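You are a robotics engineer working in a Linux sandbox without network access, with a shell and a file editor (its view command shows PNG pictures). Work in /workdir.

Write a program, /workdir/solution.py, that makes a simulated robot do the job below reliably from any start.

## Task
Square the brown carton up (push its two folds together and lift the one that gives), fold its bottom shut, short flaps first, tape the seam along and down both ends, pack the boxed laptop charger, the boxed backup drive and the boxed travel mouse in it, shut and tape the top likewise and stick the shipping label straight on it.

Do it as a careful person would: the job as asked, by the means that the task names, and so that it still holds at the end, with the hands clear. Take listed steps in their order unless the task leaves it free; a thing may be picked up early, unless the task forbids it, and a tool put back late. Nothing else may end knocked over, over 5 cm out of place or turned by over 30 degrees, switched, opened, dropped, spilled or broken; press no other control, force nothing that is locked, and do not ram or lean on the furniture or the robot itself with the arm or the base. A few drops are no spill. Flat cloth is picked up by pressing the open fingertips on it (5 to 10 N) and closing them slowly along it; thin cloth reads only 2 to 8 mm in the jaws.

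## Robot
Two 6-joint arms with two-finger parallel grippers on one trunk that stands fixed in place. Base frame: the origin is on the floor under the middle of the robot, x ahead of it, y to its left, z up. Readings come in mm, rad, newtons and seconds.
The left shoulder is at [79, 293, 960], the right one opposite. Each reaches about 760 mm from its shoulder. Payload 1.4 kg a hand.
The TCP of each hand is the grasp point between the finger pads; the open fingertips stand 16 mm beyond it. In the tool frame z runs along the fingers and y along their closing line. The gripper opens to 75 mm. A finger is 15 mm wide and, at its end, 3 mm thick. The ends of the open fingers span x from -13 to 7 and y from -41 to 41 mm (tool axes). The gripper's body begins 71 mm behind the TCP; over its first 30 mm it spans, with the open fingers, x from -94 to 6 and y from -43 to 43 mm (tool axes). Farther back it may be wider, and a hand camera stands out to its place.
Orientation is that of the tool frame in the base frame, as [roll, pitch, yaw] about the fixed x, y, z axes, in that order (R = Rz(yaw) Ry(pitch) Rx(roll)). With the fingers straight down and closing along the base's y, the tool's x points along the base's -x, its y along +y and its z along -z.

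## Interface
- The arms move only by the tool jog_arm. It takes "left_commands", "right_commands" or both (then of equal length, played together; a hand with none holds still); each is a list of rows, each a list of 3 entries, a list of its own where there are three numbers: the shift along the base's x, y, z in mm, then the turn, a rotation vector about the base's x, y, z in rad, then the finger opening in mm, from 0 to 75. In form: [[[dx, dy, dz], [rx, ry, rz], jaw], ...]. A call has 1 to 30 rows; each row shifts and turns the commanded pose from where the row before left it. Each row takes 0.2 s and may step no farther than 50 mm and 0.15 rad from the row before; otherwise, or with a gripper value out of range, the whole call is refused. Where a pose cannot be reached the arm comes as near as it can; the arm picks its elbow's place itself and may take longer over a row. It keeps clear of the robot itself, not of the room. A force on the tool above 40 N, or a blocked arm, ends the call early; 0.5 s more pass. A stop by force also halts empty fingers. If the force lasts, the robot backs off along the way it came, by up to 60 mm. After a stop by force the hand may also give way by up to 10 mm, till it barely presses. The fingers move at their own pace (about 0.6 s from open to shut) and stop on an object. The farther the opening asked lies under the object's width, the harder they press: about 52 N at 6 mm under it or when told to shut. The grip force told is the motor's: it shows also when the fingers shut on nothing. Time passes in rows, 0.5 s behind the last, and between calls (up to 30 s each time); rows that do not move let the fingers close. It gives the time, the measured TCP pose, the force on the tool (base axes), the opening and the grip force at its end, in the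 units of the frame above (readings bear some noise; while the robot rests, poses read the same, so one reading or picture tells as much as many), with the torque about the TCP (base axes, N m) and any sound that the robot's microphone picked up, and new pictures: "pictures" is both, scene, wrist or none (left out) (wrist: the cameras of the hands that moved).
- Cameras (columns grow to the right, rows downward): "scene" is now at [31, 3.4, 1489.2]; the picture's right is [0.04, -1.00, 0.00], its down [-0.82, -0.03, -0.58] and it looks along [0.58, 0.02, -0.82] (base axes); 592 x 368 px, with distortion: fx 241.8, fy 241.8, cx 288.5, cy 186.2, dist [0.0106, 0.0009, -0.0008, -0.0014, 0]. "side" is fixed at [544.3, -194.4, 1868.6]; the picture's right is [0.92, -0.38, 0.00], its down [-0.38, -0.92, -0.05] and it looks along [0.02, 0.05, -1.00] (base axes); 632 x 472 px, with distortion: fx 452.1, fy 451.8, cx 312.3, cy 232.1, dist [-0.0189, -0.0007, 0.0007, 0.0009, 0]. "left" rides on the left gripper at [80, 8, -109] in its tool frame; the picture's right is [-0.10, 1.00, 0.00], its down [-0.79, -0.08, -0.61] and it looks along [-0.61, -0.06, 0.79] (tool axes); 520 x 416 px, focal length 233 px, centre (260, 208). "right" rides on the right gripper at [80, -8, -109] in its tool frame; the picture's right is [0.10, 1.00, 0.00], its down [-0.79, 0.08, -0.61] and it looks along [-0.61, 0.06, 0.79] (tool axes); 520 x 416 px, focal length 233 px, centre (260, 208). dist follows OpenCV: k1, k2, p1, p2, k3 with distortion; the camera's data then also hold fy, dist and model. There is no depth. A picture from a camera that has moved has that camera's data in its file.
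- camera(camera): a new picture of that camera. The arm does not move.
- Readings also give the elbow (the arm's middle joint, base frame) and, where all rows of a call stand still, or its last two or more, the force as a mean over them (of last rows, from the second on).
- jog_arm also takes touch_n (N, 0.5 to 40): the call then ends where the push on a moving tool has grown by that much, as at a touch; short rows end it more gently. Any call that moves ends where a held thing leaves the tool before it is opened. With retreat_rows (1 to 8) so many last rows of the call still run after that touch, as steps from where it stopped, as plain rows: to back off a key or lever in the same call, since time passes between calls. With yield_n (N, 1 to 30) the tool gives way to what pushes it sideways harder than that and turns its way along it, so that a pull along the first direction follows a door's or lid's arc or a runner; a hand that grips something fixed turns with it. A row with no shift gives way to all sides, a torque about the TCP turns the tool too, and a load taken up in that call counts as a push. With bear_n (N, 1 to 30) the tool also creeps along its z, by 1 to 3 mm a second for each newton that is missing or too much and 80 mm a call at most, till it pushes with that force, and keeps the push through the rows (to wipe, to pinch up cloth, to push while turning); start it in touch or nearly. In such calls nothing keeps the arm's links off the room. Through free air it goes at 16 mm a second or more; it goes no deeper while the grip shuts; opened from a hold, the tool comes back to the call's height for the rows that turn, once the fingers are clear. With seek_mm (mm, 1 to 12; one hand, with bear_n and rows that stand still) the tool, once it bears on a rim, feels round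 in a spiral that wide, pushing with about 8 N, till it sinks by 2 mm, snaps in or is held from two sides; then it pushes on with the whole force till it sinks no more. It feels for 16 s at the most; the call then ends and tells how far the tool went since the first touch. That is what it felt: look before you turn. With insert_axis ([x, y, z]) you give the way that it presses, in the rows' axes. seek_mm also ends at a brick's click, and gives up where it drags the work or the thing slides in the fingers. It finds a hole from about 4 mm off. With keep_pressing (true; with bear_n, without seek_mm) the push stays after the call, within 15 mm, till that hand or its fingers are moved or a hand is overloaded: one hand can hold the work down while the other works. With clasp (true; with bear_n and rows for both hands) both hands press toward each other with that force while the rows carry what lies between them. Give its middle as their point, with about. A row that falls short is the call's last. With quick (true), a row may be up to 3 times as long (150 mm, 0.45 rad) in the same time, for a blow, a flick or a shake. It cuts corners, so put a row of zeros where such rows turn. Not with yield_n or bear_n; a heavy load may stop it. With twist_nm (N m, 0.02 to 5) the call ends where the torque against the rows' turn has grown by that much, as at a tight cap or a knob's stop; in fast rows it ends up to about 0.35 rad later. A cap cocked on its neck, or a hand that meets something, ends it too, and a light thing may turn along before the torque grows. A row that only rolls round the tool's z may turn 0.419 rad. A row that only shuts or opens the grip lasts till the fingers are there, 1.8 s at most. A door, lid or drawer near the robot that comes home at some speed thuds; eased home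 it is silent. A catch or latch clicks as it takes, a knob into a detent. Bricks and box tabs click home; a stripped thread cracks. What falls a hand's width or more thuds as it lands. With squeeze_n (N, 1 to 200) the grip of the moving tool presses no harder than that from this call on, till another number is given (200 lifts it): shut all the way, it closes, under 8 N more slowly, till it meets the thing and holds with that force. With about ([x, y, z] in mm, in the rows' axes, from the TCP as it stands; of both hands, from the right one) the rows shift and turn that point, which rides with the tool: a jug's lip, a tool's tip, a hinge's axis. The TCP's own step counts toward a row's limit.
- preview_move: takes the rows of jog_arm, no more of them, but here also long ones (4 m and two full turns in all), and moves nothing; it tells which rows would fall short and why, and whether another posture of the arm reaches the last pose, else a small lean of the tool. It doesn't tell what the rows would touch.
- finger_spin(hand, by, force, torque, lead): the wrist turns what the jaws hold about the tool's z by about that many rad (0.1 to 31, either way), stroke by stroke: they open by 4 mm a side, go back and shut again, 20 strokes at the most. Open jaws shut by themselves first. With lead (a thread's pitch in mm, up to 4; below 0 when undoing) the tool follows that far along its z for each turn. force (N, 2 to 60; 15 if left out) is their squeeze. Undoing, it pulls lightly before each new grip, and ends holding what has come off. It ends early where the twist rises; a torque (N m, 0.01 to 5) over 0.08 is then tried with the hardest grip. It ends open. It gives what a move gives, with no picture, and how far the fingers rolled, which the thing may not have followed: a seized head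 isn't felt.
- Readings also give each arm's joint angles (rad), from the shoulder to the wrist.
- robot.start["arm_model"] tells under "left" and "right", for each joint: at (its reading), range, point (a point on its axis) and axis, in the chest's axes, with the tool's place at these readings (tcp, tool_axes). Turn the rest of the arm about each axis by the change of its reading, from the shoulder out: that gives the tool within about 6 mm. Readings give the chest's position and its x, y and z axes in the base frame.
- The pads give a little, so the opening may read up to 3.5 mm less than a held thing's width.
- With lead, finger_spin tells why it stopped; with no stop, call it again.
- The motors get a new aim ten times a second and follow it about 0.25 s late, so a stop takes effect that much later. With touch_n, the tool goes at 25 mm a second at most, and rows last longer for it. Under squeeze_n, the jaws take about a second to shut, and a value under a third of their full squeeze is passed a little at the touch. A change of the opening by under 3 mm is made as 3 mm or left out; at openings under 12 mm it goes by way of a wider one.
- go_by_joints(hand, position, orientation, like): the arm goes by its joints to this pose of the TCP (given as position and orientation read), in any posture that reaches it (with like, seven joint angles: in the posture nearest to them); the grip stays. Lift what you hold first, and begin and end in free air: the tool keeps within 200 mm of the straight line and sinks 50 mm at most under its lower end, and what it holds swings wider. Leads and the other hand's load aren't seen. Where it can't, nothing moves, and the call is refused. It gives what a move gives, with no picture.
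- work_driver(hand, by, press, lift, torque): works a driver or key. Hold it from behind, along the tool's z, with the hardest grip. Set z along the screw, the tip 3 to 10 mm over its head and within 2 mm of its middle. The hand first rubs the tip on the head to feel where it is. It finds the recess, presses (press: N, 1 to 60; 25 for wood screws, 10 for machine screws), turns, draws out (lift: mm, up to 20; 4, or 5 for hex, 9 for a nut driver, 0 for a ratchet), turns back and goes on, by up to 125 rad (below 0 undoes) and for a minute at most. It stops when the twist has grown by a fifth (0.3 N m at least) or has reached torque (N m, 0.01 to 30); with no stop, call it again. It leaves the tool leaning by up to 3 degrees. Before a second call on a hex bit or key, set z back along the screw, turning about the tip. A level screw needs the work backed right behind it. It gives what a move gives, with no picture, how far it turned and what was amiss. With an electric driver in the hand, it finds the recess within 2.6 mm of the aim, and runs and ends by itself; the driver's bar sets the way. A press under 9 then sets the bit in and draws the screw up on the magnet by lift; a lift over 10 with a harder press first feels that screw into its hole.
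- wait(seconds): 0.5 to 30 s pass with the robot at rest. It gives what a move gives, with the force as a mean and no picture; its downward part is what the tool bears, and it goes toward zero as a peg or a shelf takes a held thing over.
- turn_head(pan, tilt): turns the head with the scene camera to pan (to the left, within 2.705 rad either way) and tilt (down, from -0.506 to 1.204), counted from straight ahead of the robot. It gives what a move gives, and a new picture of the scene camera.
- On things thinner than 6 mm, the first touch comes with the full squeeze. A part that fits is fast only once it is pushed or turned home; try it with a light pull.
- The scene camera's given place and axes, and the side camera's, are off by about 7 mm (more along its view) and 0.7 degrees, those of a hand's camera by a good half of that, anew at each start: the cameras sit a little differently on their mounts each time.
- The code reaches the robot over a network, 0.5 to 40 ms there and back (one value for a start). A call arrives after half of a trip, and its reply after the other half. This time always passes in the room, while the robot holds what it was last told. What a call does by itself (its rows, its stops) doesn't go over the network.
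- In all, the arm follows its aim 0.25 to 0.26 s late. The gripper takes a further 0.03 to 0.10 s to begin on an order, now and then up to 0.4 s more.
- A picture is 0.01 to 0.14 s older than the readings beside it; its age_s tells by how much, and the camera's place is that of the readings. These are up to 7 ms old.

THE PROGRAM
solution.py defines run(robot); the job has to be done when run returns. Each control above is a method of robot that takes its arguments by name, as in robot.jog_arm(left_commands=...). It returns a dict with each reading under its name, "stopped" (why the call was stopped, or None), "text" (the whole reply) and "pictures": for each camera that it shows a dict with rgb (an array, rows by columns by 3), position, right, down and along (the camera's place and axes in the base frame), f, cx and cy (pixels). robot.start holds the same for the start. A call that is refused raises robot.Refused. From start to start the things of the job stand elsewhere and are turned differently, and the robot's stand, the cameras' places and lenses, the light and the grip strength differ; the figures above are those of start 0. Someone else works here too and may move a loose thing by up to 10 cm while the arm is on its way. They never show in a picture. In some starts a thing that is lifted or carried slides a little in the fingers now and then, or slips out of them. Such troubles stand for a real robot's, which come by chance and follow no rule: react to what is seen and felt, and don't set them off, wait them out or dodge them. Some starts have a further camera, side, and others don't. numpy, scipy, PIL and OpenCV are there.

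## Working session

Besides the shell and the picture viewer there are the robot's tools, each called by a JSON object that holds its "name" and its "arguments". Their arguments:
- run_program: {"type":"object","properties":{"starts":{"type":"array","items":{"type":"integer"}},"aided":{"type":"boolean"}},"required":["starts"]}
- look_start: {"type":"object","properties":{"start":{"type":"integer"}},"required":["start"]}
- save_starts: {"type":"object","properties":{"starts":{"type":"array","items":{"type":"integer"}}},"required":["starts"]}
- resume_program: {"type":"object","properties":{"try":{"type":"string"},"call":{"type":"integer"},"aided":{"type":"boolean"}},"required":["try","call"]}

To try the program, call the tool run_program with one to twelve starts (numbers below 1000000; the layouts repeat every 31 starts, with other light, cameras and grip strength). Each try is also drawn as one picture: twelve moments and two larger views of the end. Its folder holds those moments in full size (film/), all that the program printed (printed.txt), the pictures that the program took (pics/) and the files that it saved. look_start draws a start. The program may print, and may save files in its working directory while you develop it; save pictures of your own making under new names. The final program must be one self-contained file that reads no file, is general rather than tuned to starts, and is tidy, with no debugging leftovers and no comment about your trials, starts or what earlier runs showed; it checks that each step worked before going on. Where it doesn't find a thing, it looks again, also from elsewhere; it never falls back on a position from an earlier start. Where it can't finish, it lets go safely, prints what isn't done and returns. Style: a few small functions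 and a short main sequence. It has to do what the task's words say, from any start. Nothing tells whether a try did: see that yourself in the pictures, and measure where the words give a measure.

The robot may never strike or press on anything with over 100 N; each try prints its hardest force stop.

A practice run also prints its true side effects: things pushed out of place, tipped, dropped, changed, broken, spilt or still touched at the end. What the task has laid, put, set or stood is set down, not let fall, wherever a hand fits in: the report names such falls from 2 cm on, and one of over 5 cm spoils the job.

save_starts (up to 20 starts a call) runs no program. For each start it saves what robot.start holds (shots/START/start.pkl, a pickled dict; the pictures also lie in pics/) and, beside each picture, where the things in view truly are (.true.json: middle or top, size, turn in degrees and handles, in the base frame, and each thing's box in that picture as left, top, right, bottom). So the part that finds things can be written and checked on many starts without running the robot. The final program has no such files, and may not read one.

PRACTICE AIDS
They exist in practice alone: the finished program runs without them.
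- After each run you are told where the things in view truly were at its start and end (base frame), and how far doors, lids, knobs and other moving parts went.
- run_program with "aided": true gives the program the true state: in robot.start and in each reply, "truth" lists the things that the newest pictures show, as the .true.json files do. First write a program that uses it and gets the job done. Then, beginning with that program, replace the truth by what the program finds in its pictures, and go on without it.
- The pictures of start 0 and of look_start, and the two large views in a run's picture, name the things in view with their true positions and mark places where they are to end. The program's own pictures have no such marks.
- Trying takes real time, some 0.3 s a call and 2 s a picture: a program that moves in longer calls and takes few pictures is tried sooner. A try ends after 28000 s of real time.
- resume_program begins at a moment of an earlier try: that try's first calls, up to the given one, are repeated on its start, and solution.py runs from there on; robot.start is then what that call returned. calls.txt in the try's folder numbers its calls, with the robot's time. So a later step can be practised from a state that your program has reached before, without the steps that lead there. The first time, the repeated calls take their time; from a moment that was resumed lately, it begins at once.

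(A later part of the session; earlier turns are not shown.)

```bash
cd /workdir && cat src/64_flaps.py && cat src/90_main.py
```

```text
# ---------------------------------------------------------------- folding flaps

LEFT_END, RIGHT_END, NEAR, FAR = range(4)
LEANS = {'left': (70, 80, 60, 50, 40, 30, 20, 10, 0), 'right': (-25, -15, -35, -5)}


def rim(bot):
    return bot.belief.shapes['carton'].args[0]


def hinge(bot, flap):
    return hinges(rim(bot), bot.belief['carton'])[flap]


def on_flap(bot, flap, angle, reach, along, off):
    """A point off the middle plane of an upper flap that is folded in by an angle."""
    middle, half, inward = hinge(bot, flap)
    return middle + along * unit(half) + reach * mix(Z, inward, angle) + off * mix(-inward, Z, angle)


def scene_with(bot, angles, touched=(), held=None):
    """The obstacles as they are once some flaps stand at other angles, without a flap that is held."""
    pose = bot.belief['carton']
    pose[4 + np.array(list(angles), int)] = list(angles.values())
    return obstacles(bot, ['carton']) + [(*faces(solid), k // 2 in touched)
                                         for k, solid in enumerate(box_shape(rim(bot), pose)) if (k - 1) / 2 != held]


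def believe_flaps(bot, angles):
    for flap, angle in angles.items():
        bot.belief.mean[bot.belief.slots['carton'][4 + flap]] = angle


def wall_pose(bot, flap):
    middle, half, _ = hinge(bot, flap)
    return [*middle[:2], heading_of(half)]


def carried(aim, start, goal):
    """An aim that rides with a thing from one pose on the bench to another."""
    spin = turn(Z, goal[2] - start[2])
    return aim._replace(point=on_bench(goal) + spin @ (aim.point - on_bench(start)), tool=spin @ aim.tool)


def believe_near_wall(bot, wall, skew):
    middle = on_bench(wall) + (SHORT + BOARD) / 2 * level(wall[2] - 90 + skew)
    bot.belief.mean[bot.belief.slots['carton'][:4]] = *middle[:2], wall[2], skew


def pinch_flap(bot, hand, flap, angles=(), reach=58, shared=2, others={}):
    """Pinch a long flap at the hand's own end and bear down; gives aims that swing it through some angles.

    The other hand stays where it is for the first few of the steps. It is then away, and other
    flaps may be at other angles.
    """
    _, half, inward = hinge(bot, flap)
    own, now = SIDE[hand] * unit(half), bot.belief['carton'][4 + flap]
    angles = [now, now, *angles]

    def path(lean, side, place):
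        aims = [Aim(on_flap(bot, flap, angle, reach, SIDE[hand] * place, 0),
                    frame(-mix(mix(Z, inward, angle), own, lean), side * own), 9, at=ZERO) for angle in angles]
        return [backed(aims[0], 65, 30), backed(aims[0], 0, 30), *aims[2:], slid_off(aims[-1], 14)]
    first, then = (scene_with(bot, changes, [flap, LEFT_END, RIGHT_END], flap) for changes in ({}, others))
    aims = choose(bot, hand, (path(lean, side, place) for place in (85, 75, 65, 55) for lean in LEANS[hand]
                              for side in (1, -1)), [first] * shared + [then] * len(angles),
                  [bot.where(other_hand(hand))] * shared + [None] * len(angles), 14)
    aims = approach(bot, hand, flap, aims)
    bot.move(12, **{hand: aims[:2]})
    if not 0.7 < bot.grip(hand, 0) < 8:
        raise Trouble('the flap is not in the fingers')
    bot.move(**{hand: bot.shifted(hand, force=-3 * Z)})
    return [aim._replace(jaw=None, force=-3 * Z) for aim in aims[2:-1]]


def slid_off(aim, jaw=None):
    """The fingertips drawn back along the fingers; a hand that lies low raises its wrist meanwhile."""
    fingers = aim.tool[:, 2]
    return Aim(tcp_of(aim) + aim.tool @ TIP - 55 * fingers,
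               turn(unit(np.cross(Z, fingers)), 20 * (fingers[2] > -0.4)) @ aim.tool, jaw)


def withdraw(bot, hand, jaw=None):
    """Ease off, open the jaws if told, and draw the hand back."""
    if jaw:
        bot.move(hold=3, **{hand: bot.shifted(hand, force=ZERO, jaw=jaw)})
    bot.move(15, **{hand: slid_off(bot.shifted(hand, (0 if jaw else 30) * Z))})


def flap_path(bot, hand, flap, angles, ways, tools, jaw=0, others={}, beside=(), rising=0, push=3):
    """Aims that swing a flap through some angles with a fingertip, by the clearest of the tools and ways.

    A way is the reach from the hinge and the place along it, for all angles or for each. With open
    jaws the flap stands between the fingers, and the outer finger pushes it. The last aim also has
    to suit the angles of other flaps, and later aims of the other hand, if these are given. The fingers
    get steeper by rising as the flap goes down.
    """
    inward, now = hinge(bot, flap)[2], bot.belief['carton'][4 + flap]
    steps = [(now, 0, 30, 45 if jaw else 10), (now, 0, 25, 0), (now, 0, 4, 0)]
    steps += [(angle, k, 2, 0) for k, angle in enumerate(angles)]

    def path(tool, way):
        tip = TIP - jaw / 2 * Y * np.sign(inward @ tool[:, 1])
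        reach, place, _ = np.broadcast_arrays(*way, angles)
        upright = unit(np.cross(Z, tool[:, 2]))
        return [Aim(on_flap(bot, flap, angle, reach[k], place[k], off) + lift * Z,
                    turn(upright, rising * np.clip(angle / 70, 0, 1)) @ tool, jaw,
                    push * (off == 2) * mix(inward, -Z, angle), tip) for angle, k, off, lift in steps]
    scenes = [scene_with(bot, {flap: step[0]}, [flap]) for step in steps[:-1]]
    scenes.append(scene_with(bot, {flap: angles[-1], **others}, range(max(flap, RIGHT_END) + 1 + (flap == NEAR))))
    paths = (aims + aims[-1:] * len(beside) for tool in tools for way in ways for aims in [path(tool, way)])
    return choose(bot, hand, paths, scenes + scenes[-1:] * len(beside),
                  [bot.where(other_hand(hand))] * len(steps) + list(beside), 20)[:len(steps)]


def approach(bot, hand, flap, aims):
    """Go to the first of some aims at a flap and look at the carton; gives the aims as they should then be."""
    go(bot, hand, aims[0])
    before = wall_pose(bot, flap)
    check_carton(bot)
    return [carried(aim, before, wall_pose(bot, flap)) for aim in aims]


def check_carton(bot):
    return glance(bot, CAMERAS, 'carton', [7, 7, 3, 2, 5, 5, 3, 3], (26, 18, 12, 7, 4))


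def press_flap(bot, hand, flap, angles, *plan, **options):
    """Swing a flap down with a fingertip; if the tip is held up on the way, draw back and begin anew."""
    for _ in range(3):
        aims = approach(bot, hand, flap, flap_path(bot, hand, flap, angles, *plan, **options))
        bot.move(10, **{hand: aims[:3]})
        miss = bot.follow(hand, aims[3:])
        bot.show(hand)
        if np.hypot(*miss[:2]) < 14 and miss[2] < 22:
            return believe_flaps(bot, {flap: angles[-1]})
        bot.note('RETRY press', flap, miss)
        withdraw(bot, hand)
        believe_flaps(bot, {flap: 33})
    raise Trouble('a flap does not go down')


def straddling(closing, slopes, twists=(0,)):
    """Tool frames whose jaws close along a level direction."""
    ahead = np.cross(closing, Z)
    return [frame(fingers, side * np.cross(turn(Z, twist) @ closing, fingers)) for twist in twists for slope in slopes
            for fingers in [turn(Z, twist) @ mix(ahead, -Z, slope)] for side in (1, -1)]


def draw_to(bot, place):
    """Draw the carton to its place by the near flap, bend that flap clear of the short ones, and keep hold."""
    go(bot, 'right', REST)
    aims = pinch_flap(bot, 'left', NEAR, (0, -12, -20, -8), 65, 3)
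    wall = [*(on_bench(place) + (SHORT + BOARD) / 2 * level(place[2] + 90))[:2], place[2]]
    aims = [carried(aim, wall_pose(bot, NEAR), wall) for aim in aims]
    bot.move(6, 0.04, left=[bot.shifted('left', force=ZERO), aims[0]._replace(force=ZERO)])
    bot.move(8, left=aims[1:])
    believe_flaps(bot, {NEAR: -7})
    believe_near_wall(bot, wall, bot.belief['carton'][3])
    check_carton(bot)


def shut_short_flaps(bot):
    """Fold the short flaps, each while the other hand holds the near flap; the right hand ends on both."""
    draw_to(bot, work_place(bot))
    believe_near_wall(bot, wall_pose(bot, NEAR), 0)
    heading = bot.belief['carton'][2]
    swing, beside_near = (22, 45, 70, 90), [((62, 60, 55, 50), (-57, -57, -55, -50))]
    aims = flap_path(bot, 'right', RIGHT_END, swing, beside_near,
                     [reaching(heading - off, slope, roll) for slope in (60, 55, 65, 50) for off in range(20, 111, 10)
                      for roll in range(-90, 91, 15)], rising=12)
    go(bot, 'right', aims[0])
    bot.move(10, right=aims[1:])
    bot.show('right')
    bot.move(15, right=aims[0]._replace(point=aims[-1].point + 70 * Z - 50 * level(heading)))
    withdraw(bot, 'left', 30)
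    go(bot, 'left', REST)
    believe_flaps(bot, {NEAR: -2, RIGHT_END: 42})
    bot.show('free')
    bot.move(right=pinch_flap(bot, 'right', NEAR, (-7,))[0]._replace(force=-8 * Z))
    believe_flaps(bot, {NEAR: -6})
    press_flap(bot, 'left', LEFT_END, swing, [((62, 60, 55, 45), (-45, -45, -40, -35))],
               [reaching(heading - off, slope, roll) for slope in (40, 45, 50) for off in (190, 200, 180, 210)
                for roll in (-90, 90, -60, 60)], push=4)
    withdraw(bot, 'right', 30)
    believe_flaps(bot, {NEAR: -2, RIGHT_END: 40})
    press_flap(bot, 'right', RIGHT_END, (52, 65, 78, 92), [((64, 66, 68, 68), s) for s in (-25, -30, -20, -15, -10)],
               straddling(level(heading), (70, 75, 65, 80, 85)), 75, {FAR: 40})
    withdraw(bot, 'left')
    bot.show('covered')


def crease_far_flap(bot):
    """Fold the far flap over the short ones and draw the carton to its place by it; half folded, it keeps them down."""
    aims, place = pinch_flap(bot, 'left', FAR, (14, 27, 40, 58, 74, 57, 40), shared=5), work_place(bot)
    bot.move(10, left=aims[:3])
    withdraw(bot, 'right')
    go(bot, 'right', REST)
    bot.move(10, left=aims[3:5])
    aims = [carried(aim, bot.belief['carton'], place) for aim in aims[4:]]
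    bot.move(6, 0.04, left=aims[0])
    bot.move(10, left=aims[1:])
    bot.belief.mean[bot.belief.slots['carton'][:3]] = place
    believe_flaps(bot, {FAR: 33, LEFT_END: 83, RIGHT_END: 85})
    withdraw(bot, 'left', 30)
    bot.show('creased')


def shut_long_flaps(bot):
    """Crease each long flap and press it down while the other hand holds the carton; the left hand ends on both."""
    crease_far_flap(bot)
    crease = pinch_flap(bot, 'left', NEAR, (15, 30, 46, 60, 74, 57, 38), others={FAR: 90})
    bear_down(bot, 9)
    cover = (bot, 'left', NEAR, (55, 72, 90), [(55, s) for s in (50, 65)],
             straddling(level(bot.belief['carton'][2] - 90), (50, 40, 60, 30), (0, 10, 20, -10)), 45)
    standing = bot.belief['carton'][6:]
    believe_flaps(bot, {FAR: 90, NEAR: 33})
    later = [flap_path(*cover)[-1], crease[4]]
    believe_flaps(bot, dict(zip((NEAR, FAR), standing)))
    press_flap(bot, 'right', FAR, (46, 58, 69, 80, 90), [(62, s) for s in (-35, -55)], TOOLS, beside=later, push=5)
    bot.move(right=bot.shifted('right', force=-10 * Z))
    believe_flaps(bot, {LEFT_END: 90, RIGHT_END: 90})
    bot.show('far down')
    bot.move(10, left=crease)
    believe_flaps(bot, {NEAR: 33})
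    withdraw(bot, 'left', 30)
    bot.show('released')
    press_flap(*cover)
    bear_down(bot, 12)
    withdraw(bot, 'right')
    go(bot, 'right', REST)


# ---------------------------------------------------------------- the job

STEPS = [('find the things', survey),
         ('square the carton up', square_up),
         ('stand it bottom up', stand_tube),
         ('fold the short bottom flaps', shut_short_flaps),
         ('fold the long bottom flaps', shut_long_flaps),
         ('tape the bottom', tape_seam),
         ('turn the carton over', turn_over),
         ('pack it', pack_all),
         ('fold the short top flaps', shut_short_flaps),
         ('fold the long top flaps', shut_long_flaps),
         ('tape the top', tape_seam),
         ('stick the label on', label_carton),
         ('put the tape gun back', lambda bot: persist(bot, 'gun', ['right'], return_gun))]


def run(robot):
    bot = Bot(robot)
    for done, (_, step) in enumerate(STEPS):
        try:
            step(bot)
        except Trouble as trouble:
            for hand in HANDS:
                succeeds(let_go, bot, hand)
            print(f'Stopped: {trouble}. Not done:', ', '.join(words for words, _ in STEPS[done:]))
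            return
```

```bash
cd /workdir && cat src/10_base.py src/30_things.py src/45_plan.py
```

```text
"""Square up a flat carton, shut and tape its bottom, pack it, shut and tape its top, label it.

Lengths are in mm, forces in N, angles in degrees (joint angles and rotation vectors in rad).
"""
import re
from collections import namedtuple
from contextlib import suppress
from functools import cache, partial
from itertools import cycle, groupby, product

import cv2
import numpy as np
from scipy.ndimage import binary_fill_holes
from scipy.spatial.distance import cdist
from scipy.spatial.transform import Rotation

X, Y, Z = np.eye(3)
ZERO = np.zeros(3)
HANDS = ('left', 'right')
CAMERAS = ('scene', *HANDS)
BENCH, ROOM_LEFT = 740.0, 480.0


class Trouble(Exception):
    """A step did not work."""


def succeeds(step, *arguments):
    try:
        step(*arguments)
    except Trouble:
        return False
    return True


# ---------------------------------------------------------------- geometry

def unit(v):
    return np.asarray(v, float) / np.linalg.norm(v)


def rot(vector):
    return cv2.Rodrigues(np.asarray(vector, float))[0]


def rotvec(matrix):
    return Rotation.from_matrix(matrix).as_rotvec()


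def turn(axis, degrees):
    return rot(np.asarray(axis) * np.radians(degrees))


def mix(a, b, degrees):
    """Direction a, swung by an angle toward the perpendicular direction b."""
    return a * np.cos(np.radians(degrees)) + b * np.sin(np.radians(degrees))


def level(heading):
    return mix(X, Y, heading)


def heading_of(v):
    return np.degrees(np.arctan2(v[1], v[0]))


def wrap(degrees, period=360):
    return (degrees + period / 2) % period - period / 2


def on_bench(p, height=0.0):
    return np.array([p[0], p[1], BENCH + height])


def frame(fingers, camera_side):
    """Tool frame with the fingers along one direction and the camera toward another."""
    z = unit(fingers)
    x = unit(camera_side - z * (z @ camera_side))
    return np.column_stack([x, np.cross(z, x), z])


def reaching(heading, slope, roll=0.0):
    """Tool frame whose fingers point along a heading and down by a slope, camera below."""
    ahead = level(heading)
    return frame(mix(ahead, -Z, slope), mix(-Z, -ahead, slope)) @ turn(Z, roll)


# ---------------------------------------------------------------- the arms' build

JOINT_MIN = np.array([-2.583, -1.536, 0.035, -1.536, 0.035, -2.059])
JOINT_MAX = np.array([3.019, 2.059, 3.054, 1.536, 3.107, 2.059])
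JOINT_SWEEP = np.array([450, 300, 300, 250, 200, 100])
STIFFNESS = np.array([330e3, 400e3, 280e3, 14e3, 12e3, 10e3])
LINKS = np.array([[0, 0, 0], [20, 0, 0], [20, 0, 264], [265, 0, 324], [339, 0, 324],
                  [374.3, 0, 324], [505.3, 0, 280.0]])
LINK_WEIGHTS, FLEX = [0, 0, 12, 5, 4.5, 8, 3], 1.05e-6
SIDE = {'left': 1, 'right': -1}
TIP = np.array([-3, 0, 16.0])


def shoulder(hand):
    return np.array([60, 300 * SIDE[hand], 960.0])


def forward(hand, joints):
    """Points on the six joint axes and the TCP, the tool frame, and the axes."""
    side = SIDE[hand]
    points = LINKS + shoulder(hand)
    axes = np.array([-side * Z, Y, Y, Y, side * Z, -side * X])
    tool = np.column_stack([-Z, Y, X])
    for j, angle in enumerate(joints - np.array([0, 0, np.pi / 2, 0, np.pi / 2, 0])):
        step = rot(axes[j] * angle)
        points[j + 1:] = points[j] + (points[j + 1:] - points[j]) @ step.T
        axes[j + 1:] = axes[j + 1:] @ step.T
        tool = step @ tool
    return points, tool, axes


def inverse(hand, tcp, tool):
    """Joint angles for a pose, and the room (degrees, or mm / 2 of reach) left to the limits."""
    side = SIDE[hand]
    wrist = tcp - tool @ [44, 0, 166.3] - shoulder(hand)
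    swing = np.arctan2(wrist[1], wrist[0])
    local = rot(-swing * Z) @ tool
    pitch = np.arctan2(-local[2, 2], local[0, 2])
    pitch += 2 * np.pi * (pitch < -2)
    yaw = np.arcsin(np.clip(local[1, 2], -1, 1))
    out = np.hypot(wrist[0], wrist[1]) - 20 - 74 * np.cos(pitch)
    up = wrist[2] + 74 * np.sin(pitch)
    upper, fore, span = 264, np.hypot(245, 60), np.hypot(out, up)
    bend = np.arccos(np.clip((span ** 2 + upper ** 2 - fore ** 2) / (2 * span * upper), -1, 1))
    lift = np.arctan2(out, up) - bend
    dip = np.arctan2(upper * np.cos(lift) - up, out - upper * np.sin(lift)) + np.arctan2(60, 245)
    rest = (rot(pitch * Y) @ rot(yaw * Z)).T @ local
    joints = np.array([-side * swing, lift, dip - lift + np.pi / 2, pitch - dip,
                       np.pi / 2 + side * yaw, -side * np.arctan2(rest[2, 1], rest[1, 1])])
    room = np.degrees(min((joints - JOINT_MIN).min(), (JOINT_MAX - joints).min()))
    return joints, min(room, (upper + fore - span) / 2)


def droop(hand, joints):
    """How far the links bend under their own weight, as joint angles."""
    points, _, axes = forward(hand, joints)
    moments = np.cross(points[None] - points[:6, None], -Z) * np.triu([LINK_WEIGHTS] * 6)[..., None]
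    return FLEX * (axes * moments.sum(1)).sum(1)


def true_arm(hand, joints, errors):
    """Like forward, for an arm whose errors are six joint offsets and a shift."""
    points, tool, axes = forward(hand, joints + errors[:6] + droop(hand, joints))
    return points + errors[6:9], tool, axes


# ---------------------------------------------------------------- the things' shapes

ITEMS = {'charger': ('blue', 120, 55, 34), 'drive': ('green', 100, 52, 24), 'mouse': ('orange', 95, 56, 36)}
LONG, SHORT, FLAP, BOARD = 210.0, 150.0, 76.0, 3.5
WALL = 91.0
UPSIDE_DOWN, UPRIGHT = WALL + FLAP, WALL + BOARD


def placed(pose):
    """Origin on the bench and the two level axes of a pose [x, y, turn, ...]."""
    return on_bench(pose), level(pose[2]), level(pose[2] + 90)


def mat_shape(pose):
    origin, u, v = placed(pose)
    return [slab('mat', origin, 179.7 * u, 179.7 * v, 0.1 * Z)]


def item_shape(name, pose):
    colour, length, width, height = ITEMS[name]
    origin, u, v = placed(pose)
    return [slab(colour, origin, (length - 0.7) / 2 * u, (width - 0.7) / 2 * v, (height - 0.5) * Z)]


def creases(pose):
    """The four creases of the lying carton [x, y, turn, opening]: the low fold first, the high third."""
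    origin, u, _ = placed(pose)
    low, up = origin - LONG / 2 * u + BOARD * Z, SHORT * mix(u, Z, pose[3])
    return [low, low + LONG * u, low + LONG * u + up, low + up]


def tube_shape(pose):
    """The carton lying on a long wall; its bottom flaps point toward -v."""
    v, corners, solids = placed(pose)[2], creases(pose), []
    for k, (a, b) in enumerate(zip(corners, corners[1:] + corners[:1])):
        along, half = unit(b - a), WALL / 2 - 4 * (k % 2)
        skin = BOARD * np.cross(v, along)
        solids.append(slab('card', (a + b) / 2, (b - a) / 2, half * v, skin))
        solids.append(slab('card', (a + b) / 2, (b - a) / 2 - 3 * along, (half + FLAP) * v, skin))
    return solids


def flat_shape(pose):
    return tube_shape([*pose[:3], 2])


def hinges(rim, pose):
    """Middle, half length and inward direction of the upper hinges of the standing carton.

    The pose is [x, y, turn, skew, then the four flaps' angles]; turn is the heading of its
    left end, and the hinges come in the order left, right, near, far.
    """
    middle, along, across = on_bench(pose, rim), level(pose[2]), level(pose[2] - 90 + pose[3])
    ends = [(middle + side * (LONG + BOARD) / 2 * along - 4 * Z, SHORT / 2 * across, side * np.cross(across, Z))
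            for side in (1, -1)]
    return ends + [(middle - side * (SHORT + BOARD) / 2 * across, LONG / 2 * along, side * np.cross(along, Z))
                   for side in (1, -1)]


def box_shape(rim, pose):
    solids = []
    for (middle, half, inward), angle in zip(hinges(rim, pose), pose[4:]):
        drop, flap = (middle[2] - BENCH) / 2 * Z, FLAP / 2 * mix(Z, inward, angle)
        skin = BOARD * mix(-inward, Z, angle)
        solids.append(slab('card', middle - drop + BOARD / 2 * inward, half, drop, -BOARD * inward))
        solids.append(slab('card', middle + flap - skin / 2, half - 3 * unit(half), flap, skin))
    return solids


def gun_shape(pose):
    """The tape gun on its side, about the roll's middle; u runs from the handle to the roller."""
    origin, u, v = placed(pose)
    ring = np.array([mix(u, v, angle) for angle in range(0, 360, 20)])
    return [prism('orange', origin + 4 * Z + 54 * ring, 50 * Z), prism('red', origin + 53 * Z + 38.3 * ring, 2 * Z),
            slab('red', origin - 127 * u - 26.5 * v + 14 * Z, 64 * u, 10.5 * v, 30 * Z)]


def feeder_shape(pose):
    """The label feeder and the label on it, about the label's middle; u runs across the label."""
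    origin, u, v = placed(pose)
    return [slab('dark', origin + 26 * v, 60 * u, 59 * v, 74 * Z),
            slab('white', origin + 75 * Z, 38.5 * u, 57.5 * v, 0.1 * Z)]


# ---------------------------------------------------------------- keeping clear

HAND_BALLS = np.array(
    [[x, side * y, 16 - 87 * t, 3 + 2 * t, side] for t in np.linspace(0.15, 1, 6) for side in (1, -1)
     for x in np.linspace(-9 - 81 * t, 3, 2 + int(4 * t)) for y in {2 + 3 * t, min(27 * t, 20)}]
    + [[x, y, z, 10, 0] for x in range(-84, 0, 20) for y in (-33, 0, 33) for z in (-81, -93)]
    + [[x, y, -72, 2, 0] for x in (-93, 5) for y in range(-42, 43, 21)]
    + [[x, 58 * side, -88, 10, -side] for x in (-84, -60) for side in (1, -1)]
    + [[-44, 0, z, 31, 0] for z in (-115, -140, -166)]
    + [[x, 0, -126, 6, 0] for x in range(0, 61, 15)] + [[86, 0, -124, 17, 0]], float)
RADII = np.r_[HAND_BALLS[:, 3], [28] * 2, [38, 42], [36] * 12]
BERTHS = np.r_[np.maximum(HAND_BALLS[:, 3] + 4, 1.65 * HAND_BALLS[:, 3] - 1), 36, 36, 50, 46, 46, 46, 50, 56, 70, 90, 112,
               112, 90, 80, 80, 80]
FROM_TIP = np.r_[np.clip((TIP[2] - HAND_BALLS[:, 2]) / 100, 0.15, 1), [1] * 16]
FURNITURE = [(Z[None], BENCH, True), (-Y[None], -ROOM_LEFT, False),
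             (*faces(slab('dark', np.array([40, 0, 770]), 138 * X, 448 * Y, 96 * Z)), False),
             (*faces(slab('dark', np.array([10, 0, 860]), 70 * X, 70 * Y, 700 * Z)), False)]


def balls(hand, aim, jaw):
    """Centres of balls that fill the hand and the arm, and the room to the joints' limits."""
    joints, room = inverse(hand, tcp_of(aim), aim.tool)
    points, _, axes = forward(hand, joints)
    local = HAND_BALLS[:, :3] + HAND_BALLS[:, 4:] * jaw / 2 * Y
    motor = points[4] + 0.19 * (points[3] - points[4]) + np.outer([52, 76], SIDE[hand] * axes[4])
    return np.vstack([tcp_of(aim) + local @ aim.tool.T, motor, np.linspace(points[4], points[3], 2),
                      np.linspace(points[3], points[2], 7), np.linspace(points[2], points[1], 5)]), room


def obstacles(bot, ignore=(), touched=()):
    """The faces of the things' solids, and whether the fingertips are meant to touch them."""
    return [(*faces(solid), name in touched) for name in bot.belief.shapes if name not in ('mat', *ignore)
            for solid in bot.belief.solids(name)]


def gap_round(centres, walls, other):
    """The least clearance of an arm's balls from obstacles and from the other arm's balls."""
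    gaps = []
    for normals, offsets, touched in walls + FURNITURE:
        gap = (centres @ normals.T - offsets).max(1) - RADII
        gaps.append((gap + 2) / FROM_TIP if touched else gap)
    if other is not None:
        gaps.append((cdist(centres, other[0]) - BERTHS).min(1) - BERTHS)
    return np.min(gaps)


def ease(hand, aim, jaw, walls, other=None):
    """How freely the hand stands there: the least of its clearance (mm) and its joints' room."""
    centres, room = balls(hand, aim, jaw)
    return min(2 * room, gap_round(centres, walls, other))


def clearance(points, walls):
    return min((points @ normals.T - offsets).max(1).min() for normals, offsets, _ in walls)


def other_hand(hand):
    return HANDS[hand == 'left']


def best_of(options, scores, enough=np.inf):
    """The option whose least score is the highest, or the first that has enough; and that score."""
    best, highest = None, -np.inf
    for option in options:
        least = enough
        for score in scores(option):
            least = min(least, score)
            if least <= highest:
                break
        else:
            best, highest = option, least
        if highest >= enough:
            break
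    return best, highest


def choose(bot, hand, plans, scenes, beside=(None,), enough=25, needed=-8):
    """The plan (a list of aims) whose tightest aim is the easiest; earlier plans win ties.

    scenes are the obstacles, and beside the other hand's aims, at each step of a plan.
    """
    mate = other_hand(hand)
    others = [aim and balls(mate, aim, bot.jaws[mate] if aim.jaw is None else aim.jaw) for aim in beside]

    def eases(plan):
        jaw = bot.jaws[hand]
        yield from (2 * inverse(hand, tcp_of(aim), aim.tool)[1] for aim in plan)
        for aim, walls, other in zip(plan, cycle(scenes), cycle(others)):
            jaw = jaw if aim.jaw is None else aim.jaw
            yield ease(hand, aim, jaw, walls, other)
    best, least = best_of(plans, eases, enough)
    bot.note('ease', hand, round(least), describe(best[0].tool))
    if least < needed:
        raise Trouble(f'the {hand} hand finds no room')
    return best


TOOLS = [reaching(heading, slope, roll) for slope in (60, 70, 50, 80, 40, 30, 20)
         for heading in range(-140, 141, 20) for roll in range(-180, 180, 30)]


def ways_between(hand, start, end):
    """Lists of joint angles to pass between two postures, the shortest first."""
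    def above(joints):
        points, tool, _ = forward(hand, joints)
        lifted = [inverse(hand, points[-1] + up * Z - back * tool[:, 2], tool)[0]
                  for up, back in ((80, 0), (50, 60), (150, 30), (0, 60))]
        return [[], *([np.clip(q, JOINT_MIN + 0.05, JOINT_MAX - 0.05)] for q in lifted)]
    middles = [[], [(start + end) / 2 + [0, -0.3, -0.1, 0.2, 0, 0]], [(start + end) / 4 + REST / 2], [REST],
               [np.r_[q[0], REST[1:3], q[3:]] for q in (start, end)]]
    return sorted((a + b + c for a, b, c in product(above(start), middles, above(end))), key=len)


def go(bot, hand, goal):
    """Travel through free air to an aim or to joint angles, by the simplest way that is clear."""
    goal = goal if isinstance(goal, Aim) else aim_of(hand, goal)
    start, end = bot.joints(hand), inverse(hand, tcp_of(goal), goal.tool)[0]
    walls, mate, jaw = obstacles(bot), other_hand(hand), bot.jaws[hand] if goal.jaw is None else goal.jaw
    other = balls(mate, bot.where(mate), bot.jaws[mate])

    def free(joints):
        aim = aim_of(hand, joints)
        return min(gap_round(balls(hand, aim, jaw)[0], walls, other),
                   clearance(tcp_of(aim) + bot.loads[hand].bulk @ aim.tool.T, walls + FURNITURE))
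    ends = [(joints, free(joints)) for joints in (start, end)]

    @cache
    def spare(a, b):
        stops = np.linspace(a, b, int(abs(np.subtract(a, b)) @ JOINT_SWEEP / 25) + 3)[1:]
        return min(free(q) - min(20, *(gap + abs(q - there) @ JOINT_SWEEP / 12 for there, gap in ends)) for q in stops)

    def spares(way):
        stops = [tuple(q) for q in (start, *way, end)]
        return map(spare, stops, stops[1:])
    best, least = best_of(ways_between(hand, start, end), spares, -2)
    if least < -2: bot.note('way', hand, len(best), round(least), [round(gap) for _, gap in ends])  # DEV
    for joints in best:
        bot.travel(hold=0, **{hand: joints})
    bot.travel(**{hand: goal})
    if np.linalg.norm(bot.where(hand, goal.at).point - goal.point) > 14:
        bot.note('ANCHOR', hand, bot.where(hand, goal.at).point - goal.point)
        bot.anchor(hand)


def pointing_at(hand, target, distance):
    """Aims from which the hand's camera has the target in the free half of its picture."""
    straight = heading_of(target - shoulder(hand))
    for slope in (55, 45, 65, 35):
        for heading in straight - SIDE[hand] * np.array([25, 10, 40, -5]):
            tool = reaching(heading, slope)
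            yield [Aim(target - tool @ [10, 0, distance], tool, 75)]
```

```bash
cd /workdir && cat src/50_survey.py src/60_gun.py src/61_slide.py
```

```text
# ---------------------------------------------------------------- finding things

LOOKOUTS = {
    'left': [[-0.03, 0.17, 2.35, -0.34, 1.0, -1.58], [0.64, 0.64, 1.41, 0.59, 0.81, -1.64],
             [0.65, 1.04, 0.84, 0.46, 1.23, 0.03], [1.21, 0.63, 1.3, 1.11, 2.16, -1.3],
             [0.98, 1.06, 0.77, 0.91, 2.31, -1.88], [1.0, 1.0, 0.81, 1.01, 2.31, 1.01],
             [0.66, 0.42, 1.81, 0.23, 1.72, 1.69], [0.4, -0.5, 2.54, 0.35, 1.58, 0.11],
             [0.03, 0.64, 1.8, 1.19, 0.57, 1.04]],
    'right': [[0.24, 0.37, 1.76, 0.7, 1.55, 0.54], [0.57, 1.12, 0.78, 1.3, 0.82, 0.99],
              [0.09, 0.38, 1.93, 0.4, 0.84, 1.42], [0.79, 0.51, 1.96, -0.41, 2.04, 1.45],
              [-0.49, -0.04, 2.5, -0.18, 1.44, 0.9], [-0.36, -0.24, 2.64, 0.09, 0.91, -0.82],
              [0.2, 0.77, 1.14, 1.11, 0.85, -1.86], [-0.37, 0.2, 1.89, 1.07, 1.54, -1.78],
              [0.94, 0.85, 1.26, 0.44, 2.17, -1.37]]}


def look_around(bot):
    """Pictures from the head, and from each hand in postures that span its joints."""
    bot.travel(left=REST, right=REST)
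    views = [bot.snap('scene')]
    for hand in HANDS:
        for joints in LOOKOUTS[hand]:
            bot.travel(hold=2, **{hand: np.array(joints)})
            views.append(bot.snap(hand))
        bot.travel(**{hand: REST})
    return views


SOUGHT = {
    'mat': (mat_shape, range(-45, 45, 3)),
    'carton': (flat_shape, range(-150, 30, 3)),
    'gun': (gun_shape, range(-180, 180, 6)),
    'feeder': (feeder_shape, range(-174, 0, 6)),
    **{name: (partial(item_shape, name), range(0, 180, 6)) for name in ITEMS}}


def find(bot, views, name, least=0.35):
    """Search the pictures for a thing, and believe it to be where it shows best; tells whether it does show."""
    pose, score = search(views, *SOUGHT[name])
    bot.note('find', name, pose, round(score, 2))
    if score > least:
        bot.belief.set(name, pose, [10, 10, 6], SOUGHT[name][0])
    return score > least


def front_edge(view):
    """The inward normal and the offset of the bench's front edge."""
    grid = bench_grid(0, 5)[18:80, 80:210]
    votes = sum(view.sample(view.masks[colour], grid) for colour in ('bench', 'mat', 'card')).ravel() - 0.5
    options = []
    for heading in range(-60, 61):
        depths = grid.reshape(-1, 3) @ level(heading)
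        order = np.argsort(-depths)
        sums = np.cumsum(votes[order])
        options.append((sums.max(), heading, depths[order][sums.argmax()]))
    _, heading, offset = max(options)
    return level(heading), offset + 9


def inboard(bot, pose, margin):
    """The pose, moved ahead if need be to lie a margin behind the bench's edge."""
    normal, offset = bot.edge
    return pose + max(0, offset + margin - on_bench(pose) @ normal) / normal[0] * X


def survey(bot):
    views = look_around(bot)
    for camera in CAMERAS:
        bot.bench_colours[camera] = np.median([v.bench_colour() for v in views if v.camera == camera], 0)
    for view in views:
        view.classify(bot.bench_colours[view.camera])
    if not any([find(bot, views[:1], name, 0.1) for name in ('mat', 'carton')]):
        raise Trouble('the bench is not in sight')
    refine(bot.belief, views, (32, 24, 16, 10, 6), rough=True)
    missing = [name for name in SOUGHT if name not in bot.belief.slots and not find(bot, views, name)]
    refine(bot.belief, views, (12, 8, 6, 4, 4))
    bot.edge = front_edge(views[0])
    bot.note('edge', round(heading_of(bot.edge[0])), round(bot.edge[1]), 'errs', bot.errs())
    for name in missing:
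        seek(bot, name)


def seek(bot, name, hands=HANDS):
    """Look for a loose thing from the head, and from the free hands over one part of the bench after another."""
    near = on_bench(bot.belief[name] if name in bot.belief.slots else bot.where(hands[0]).point)
    spots = [near] + [on_bench((480, y)) for y in (-500, -170, 160)]
    for hand in hands:
        go(bot, hand, REST)
        bot.anchor(hand)
    views = [bot.snap('scene')]
    for spot in spots:
        hand = min(hands, key=lambda hand: np.linalg.norm(spot - shoulder(hand)))
        if succeeds(look_at, bot, hand, spot):
            views.append(bot.snap(hand))
            go(bot, hand, REST)
        if find(bot, views, name):
            refine(bot.belief, views, (14, 9, 6, 4), ['mat', name])
            return
    raise Trouble(f'the {name} is not to be found')


def look_at(bot, hand, target):
    go(bot, hand, choose(bot, hand, pointing_at(hand, target, 260), [obstacles(bot)], [bot.where(other_hand(hand))])[0])


def watch(bot, name, target, slack):
    """Look at a thing that may have moved by about slack, from the head and both hands."""
    bot.belief.loosen(name, slack)
    for hand in HANDS:
        go(bot, hand, REST)
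    views = [bot.snap('scene')]
    for hand in HANDS:
        look_at(bot, hand, target)
    bot.move(hold=1, **{hand: bot.shifted(hand) for hand in HANDS})
    views += [bot.snap(hand) for hand in HANDS]
    refine(bot.belief, views, (40, 28, 20, 14), [name], rough=True)
    return refine(bot.belief, views, (10, 6, 4, 4), ['mat', name])[name]


def glance(bot, cameras, name, slack, reaches=(16, 10, 6, 4)):
    """Correct the belief by pictures from where the hands are."""
    bot.belief.loosen(name, slack)
    return refine(bot.belief, [bot.snap(camera) for camera in cameras], reaches)[name]


def confirm(bot, name, hand):
    """Make sure that a loose thing is still where it was, and correct the belief."""
    views, before = [bot.snap(camera) for camera in ('scene', hand)], bot.belief[name]
    pose, score = search(views, *SOUGHT[name], before)
    bot.note('confirm', name, round(score, 2), before, pose)
    if score < 0.25 or np.hypot(*(pose - before)[:2]) > 18 or abs(wrap(pose[2] - before[2], 180)) > 14:
        raise Trouble(f'the {name} has been moved')
    bot.belief.loosen(name, [4, 4, 3])
    refine(bot.belief, views, (14, 9, 6, 4))


def let_go(bot, hand):
    """Lower what the hand holds till it rests, open the fingers, and draw back."""
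    bot.aims[hand] = bot.where(hand)
    if bot.loads[hand].weight and bot.gap(hand) > 8:
        for _ in range(40):
            if (not succeeds(partial(bot.move, 5, **{hand: bot.shifted(hand, -15 * Z)}))
                    or bot.where(hand).point[2] > bot.aims[hand].point[2] + 14):
                break
    bot.loads[hand], bot.aims[hand] = Load(), bot.where(hand)
    if bot.aims[hand].point[2] < BENCH + 300:
        succeeds(bot.grip, hand, min(75, bot.gap(hand) + 15))
        succeeds(partial(bot.move, 15, **{hand: slid_off(bot.shifted(hand, 15 * Z))}))


def persist(bot, name, hands, step, *arguments, tries=4):
    """Do a step with a loose thing; after a trouble let go, look for the thing, and try again."""
    for _ in range(tries - 1):
        try:
            return step(bot, *arguments)
        except Trouble as trouble:
            bot.note('RETRY', name, trouble)
            for hand in hands:
                let_go(bot, hand)
            seek(bot, name, hands)
    return step(bot, *arguments)


# ---------------------------------------------------------------- handling the tape gun

HANDLE, ROLLER, GUN_MIDDLE = np.array([[-106, -26.5, 0], [103, -60, 0], [-16, -6.5, 0]])
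GUN_WEIGHT, GUN_PARTS = 4.5, (((-60, 118), (-74, 54), (-30, 30)), ((-192, -60), (-38, -15), (-17, 17)))
CARRY_GRASPS, WORK_GRASP = [reaching(0, slope) for slope in (80, 70, 60, 90)], reaching(0, 70, 180)
PARKING = np.array([425, -605, 32])


def gun_aim(pose, grasp, lift=0.0, jaw=None):
    """The hand round the handle of a gun that lies at pose."""
    axes = turn(Z, pose[2])
    return Aim(on_bench(pose, 29 + lift) + axes @ HANDLE, axes @ grasp, jaw, at=ZERO)


def take_gun(bot, grasp):
    go(bot, 'right', gun_aim(bot.belief['gun'], grasp, 85, 60))
    confirm(bot, 'gun', 'right')
    pose = bot.belief['gun']
    bot.move(15, hold=0, right=gun_aim(pose, grasp, 40))
    bot.move(10, options=GENTLY, right=gun_aim(pose, grasp))
    if not 17 < bot.grip('right', 0) < 27:
        raise Trouble('the tape gun is not in the hand')
    bot.belief.drop('gun')
    bulk = np.vstack([list(product(*part)) for part in GUN_PARTS])
    bot.loads['right'] = Load(GUN_WEIGHT, (GUN_MIDDLE - HANDLE) @ grasp, (bulk - HANDLE) @ grasp)
    bot.move(15, right=gun_aim(pose, grasp, 45))
    bot.homes.setdefault('gun', pose)


def lay_gun(bot, grasp, pose):
    bot.move(20, right=gun_aim(pose, grasp, 45))
    bot.move(8, right=gun_aim(pose, grasp, 1))
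    bot.loads['right'] = Load()
    bot.move(hold=2, right=gun_aim(pose, grasp))
    bot.grip('right', 60)
    bot.belief.set('gun', pose, [4, 4, 3], gun_shape)
    bot.move(20, right=gun_aim(pose, grasp, 85))


def move_gun(bot, goal):
    """Carry the gun to a pose, unless it lies there."""
    start = bot.belief['gun']
    if np.linalg.norm(np.r_[goal[:2] - start[:2], 2 * wrap(goal[2] - start[2])]) < 25:
        return
    plans = ([gun_aim(pose, grasp, lift, 60) for pose in (start, goal) for lift in (0, 85)] for grasp in CARRY_GRASPS)
    grasp = turn(Z, -start[2]) @ choose(bot, 'right', plans, [obstacles(bot, ['gun'])], enough=10)[0].tool
    take_gun(bot, grasp)
    go(bot, 'right', gun_aim(goal, grasp, 60))
    lay_gun(bot, grasp, goal)


def park_gun(bot):
    """Lay the gun out of the carton's way, turned so that the hand can take it to work with it."""
    move_gun(bot, inboard(bot, PARKING, 85))


def fetch_gun(bot):
    park_gun(bot)
    take_gun(bot, WORK_GRASP)


def return_gun(bot):
    move_gun(bot, bot.homes['gun'])
    confirm(bot, 'gun', 'right')
    go(bot, 'right', REST)


# ---------------------------------------------------------------- sliding the flat carton within reach

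FLAT_PLACES = np.array([[450, -128, -91], [445, -150, -92], [438, -172, -93]])
FLAT_HALF, GYRATION = ((LONG + SHORT) / 2 + 2, WALL / 2 + FLAP), 115.0


def flat_middle(pose):
    return on_bench(pose) + SHORT / 2 * level(pose[2])


def astray(pose, goal):
    return np.linalg.norm(np.r_[flat_middle(pose) - flat_middle(goal), 3.5 * wrap(pose[2] - goal[2])])


def slid(pose, side, lever, distance):
    """The flat carton's pose once it has been pushed on one of its sides, off the middle by a lever."""
    spin = -np.degrees(lever * distance / GYRATION ** 2)
    middle = flat_middle(pose) + distance * np.sinc(spin / 360) * level(pose[2] + 90 * side + spin / 2)
    return np.r_[(middle - SHORT / 2 * level(pose[2] + spin))[:2], pose[2] + spin]


def stroke_paths(hand, pose, side, lever, distance):
    """Ways for the fingertips, open or shut, to skim over the bench and push the flat carton's edge."""
    inward, along = level(pose[2] + 90 * side), level(pose[2] + 90 * side + 90)
    edge = flat_middle(pose) - FLAT_HALF[side % 2] * inward + lever * along
    poses = [slid(pose, side, lever, share * distance) for share in (0, 0.33, 0.67, 1)]
    straight = heading_of(edge - shoulder(hand))
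    hands = [(tool, 75) for tool in straddling(along, (90, 105, 80, 120, 60, 130, 50))]
    hands += [(reaching(straight + off, slope, roll), 0) for slope in (85, 65, 45) for off in (0, 35, -35) for roll in (0, 90, -90)]
    for tool, jaw in hands:
        if tool[:, 0] @ inward > -0.4 or tool[:, 2] @ inward > -0.1:
            touch = Aim(edge + 3.5 * Z, tool, jaw, at=foremost(tool, 0.3 * inward - Z))
            clear = [touch._replace(point=touch.point - back * inward + up * Z) for back, up in ((36, 50), (36, 7), (22, 0))]
            yield clear + [carried(touch, pose, there) for there in poses] + [carried(clear[0], pose, poses[-1])]


def plan_stroke(bot, goal):
    """The hand and its aims for the best push that is free to be made."""
    pose, walls = bot.belief['carton'], obstacles(bot, ['carton'])
    pushes = [(side, share * (FLAT_HALF[1 - side % 2] - 48), distance) for side in range(4)
              for share in np.linspace(-1, 1, 9) for distance in (12, 20, 32, 48, 70)]
    for push in sorted(pushes, key=lambda push: astray(slid(pose, *push), goal))[:80]:
        corners = np.vstack([solid.corners for share in (0.5, 1)
                             for solid in flat_shape(slid(pose, *push[:2], share * push[2]))])
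        for hand in HANDS[::-1] if clearance(corners, walls) > 8 else ():
            aims, least = best_of(stroke_paths(hand, pose, *push), lambda aims: (ease(hand, aim, aim.jaw, walls) for aim in aims), 9)
            if least > 4:
                bot.note('push', np.round(push), hand, aims[0].jaw, describe(aims[0].tool), round(least), slid(pose, *push))
                return hand, aims
    raise Trouble('there is no room to slide the carton')


def slide_flat(bot):
    """Push the flat carton about till both hands can reach its folds."""
    walls = obstacles(bot, ['carton'])

    def room(place):
        yield max(ease('left', aims[-1], 0, walls) for aims in stop_paths(place + 14 * Y))
        leaning = tube_shape([*(place + 20 * Y), 135])[-1].corners
        yield clearance(np.vstack(np.linspace(leaning, np.roll(leaning, 1, 0), 9)), walls) - 10
    goal = best_of(FLAT_PLACES, room, 8)[0]
    for _ in range(10):
        if astray(bot.belief['carton'], goal) < 22:
            return
        hand, aims = plan_stroke(bot, goal)
        go(bot, other_hand(hand), REST)
        go(bot, hand, aims[0])
        confirm(bot, 'carton', hand)
        bot.move(12, hold=0, **{hand: aims[1:3]})
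        bot.move(7, **{hand: aims[3:-1]})
        bot.move(15, **{hand: aims[-1]})
        views = [bot.snap(hand)]
        go(bot, hand, REST)
        views.append(bot.snap('scene'))
        find(bot, views, 'carton')
        refine(bot.belief, views, (14, 9, 6, 4))
    raise Trouble('the flat carton does not come to its place')
```

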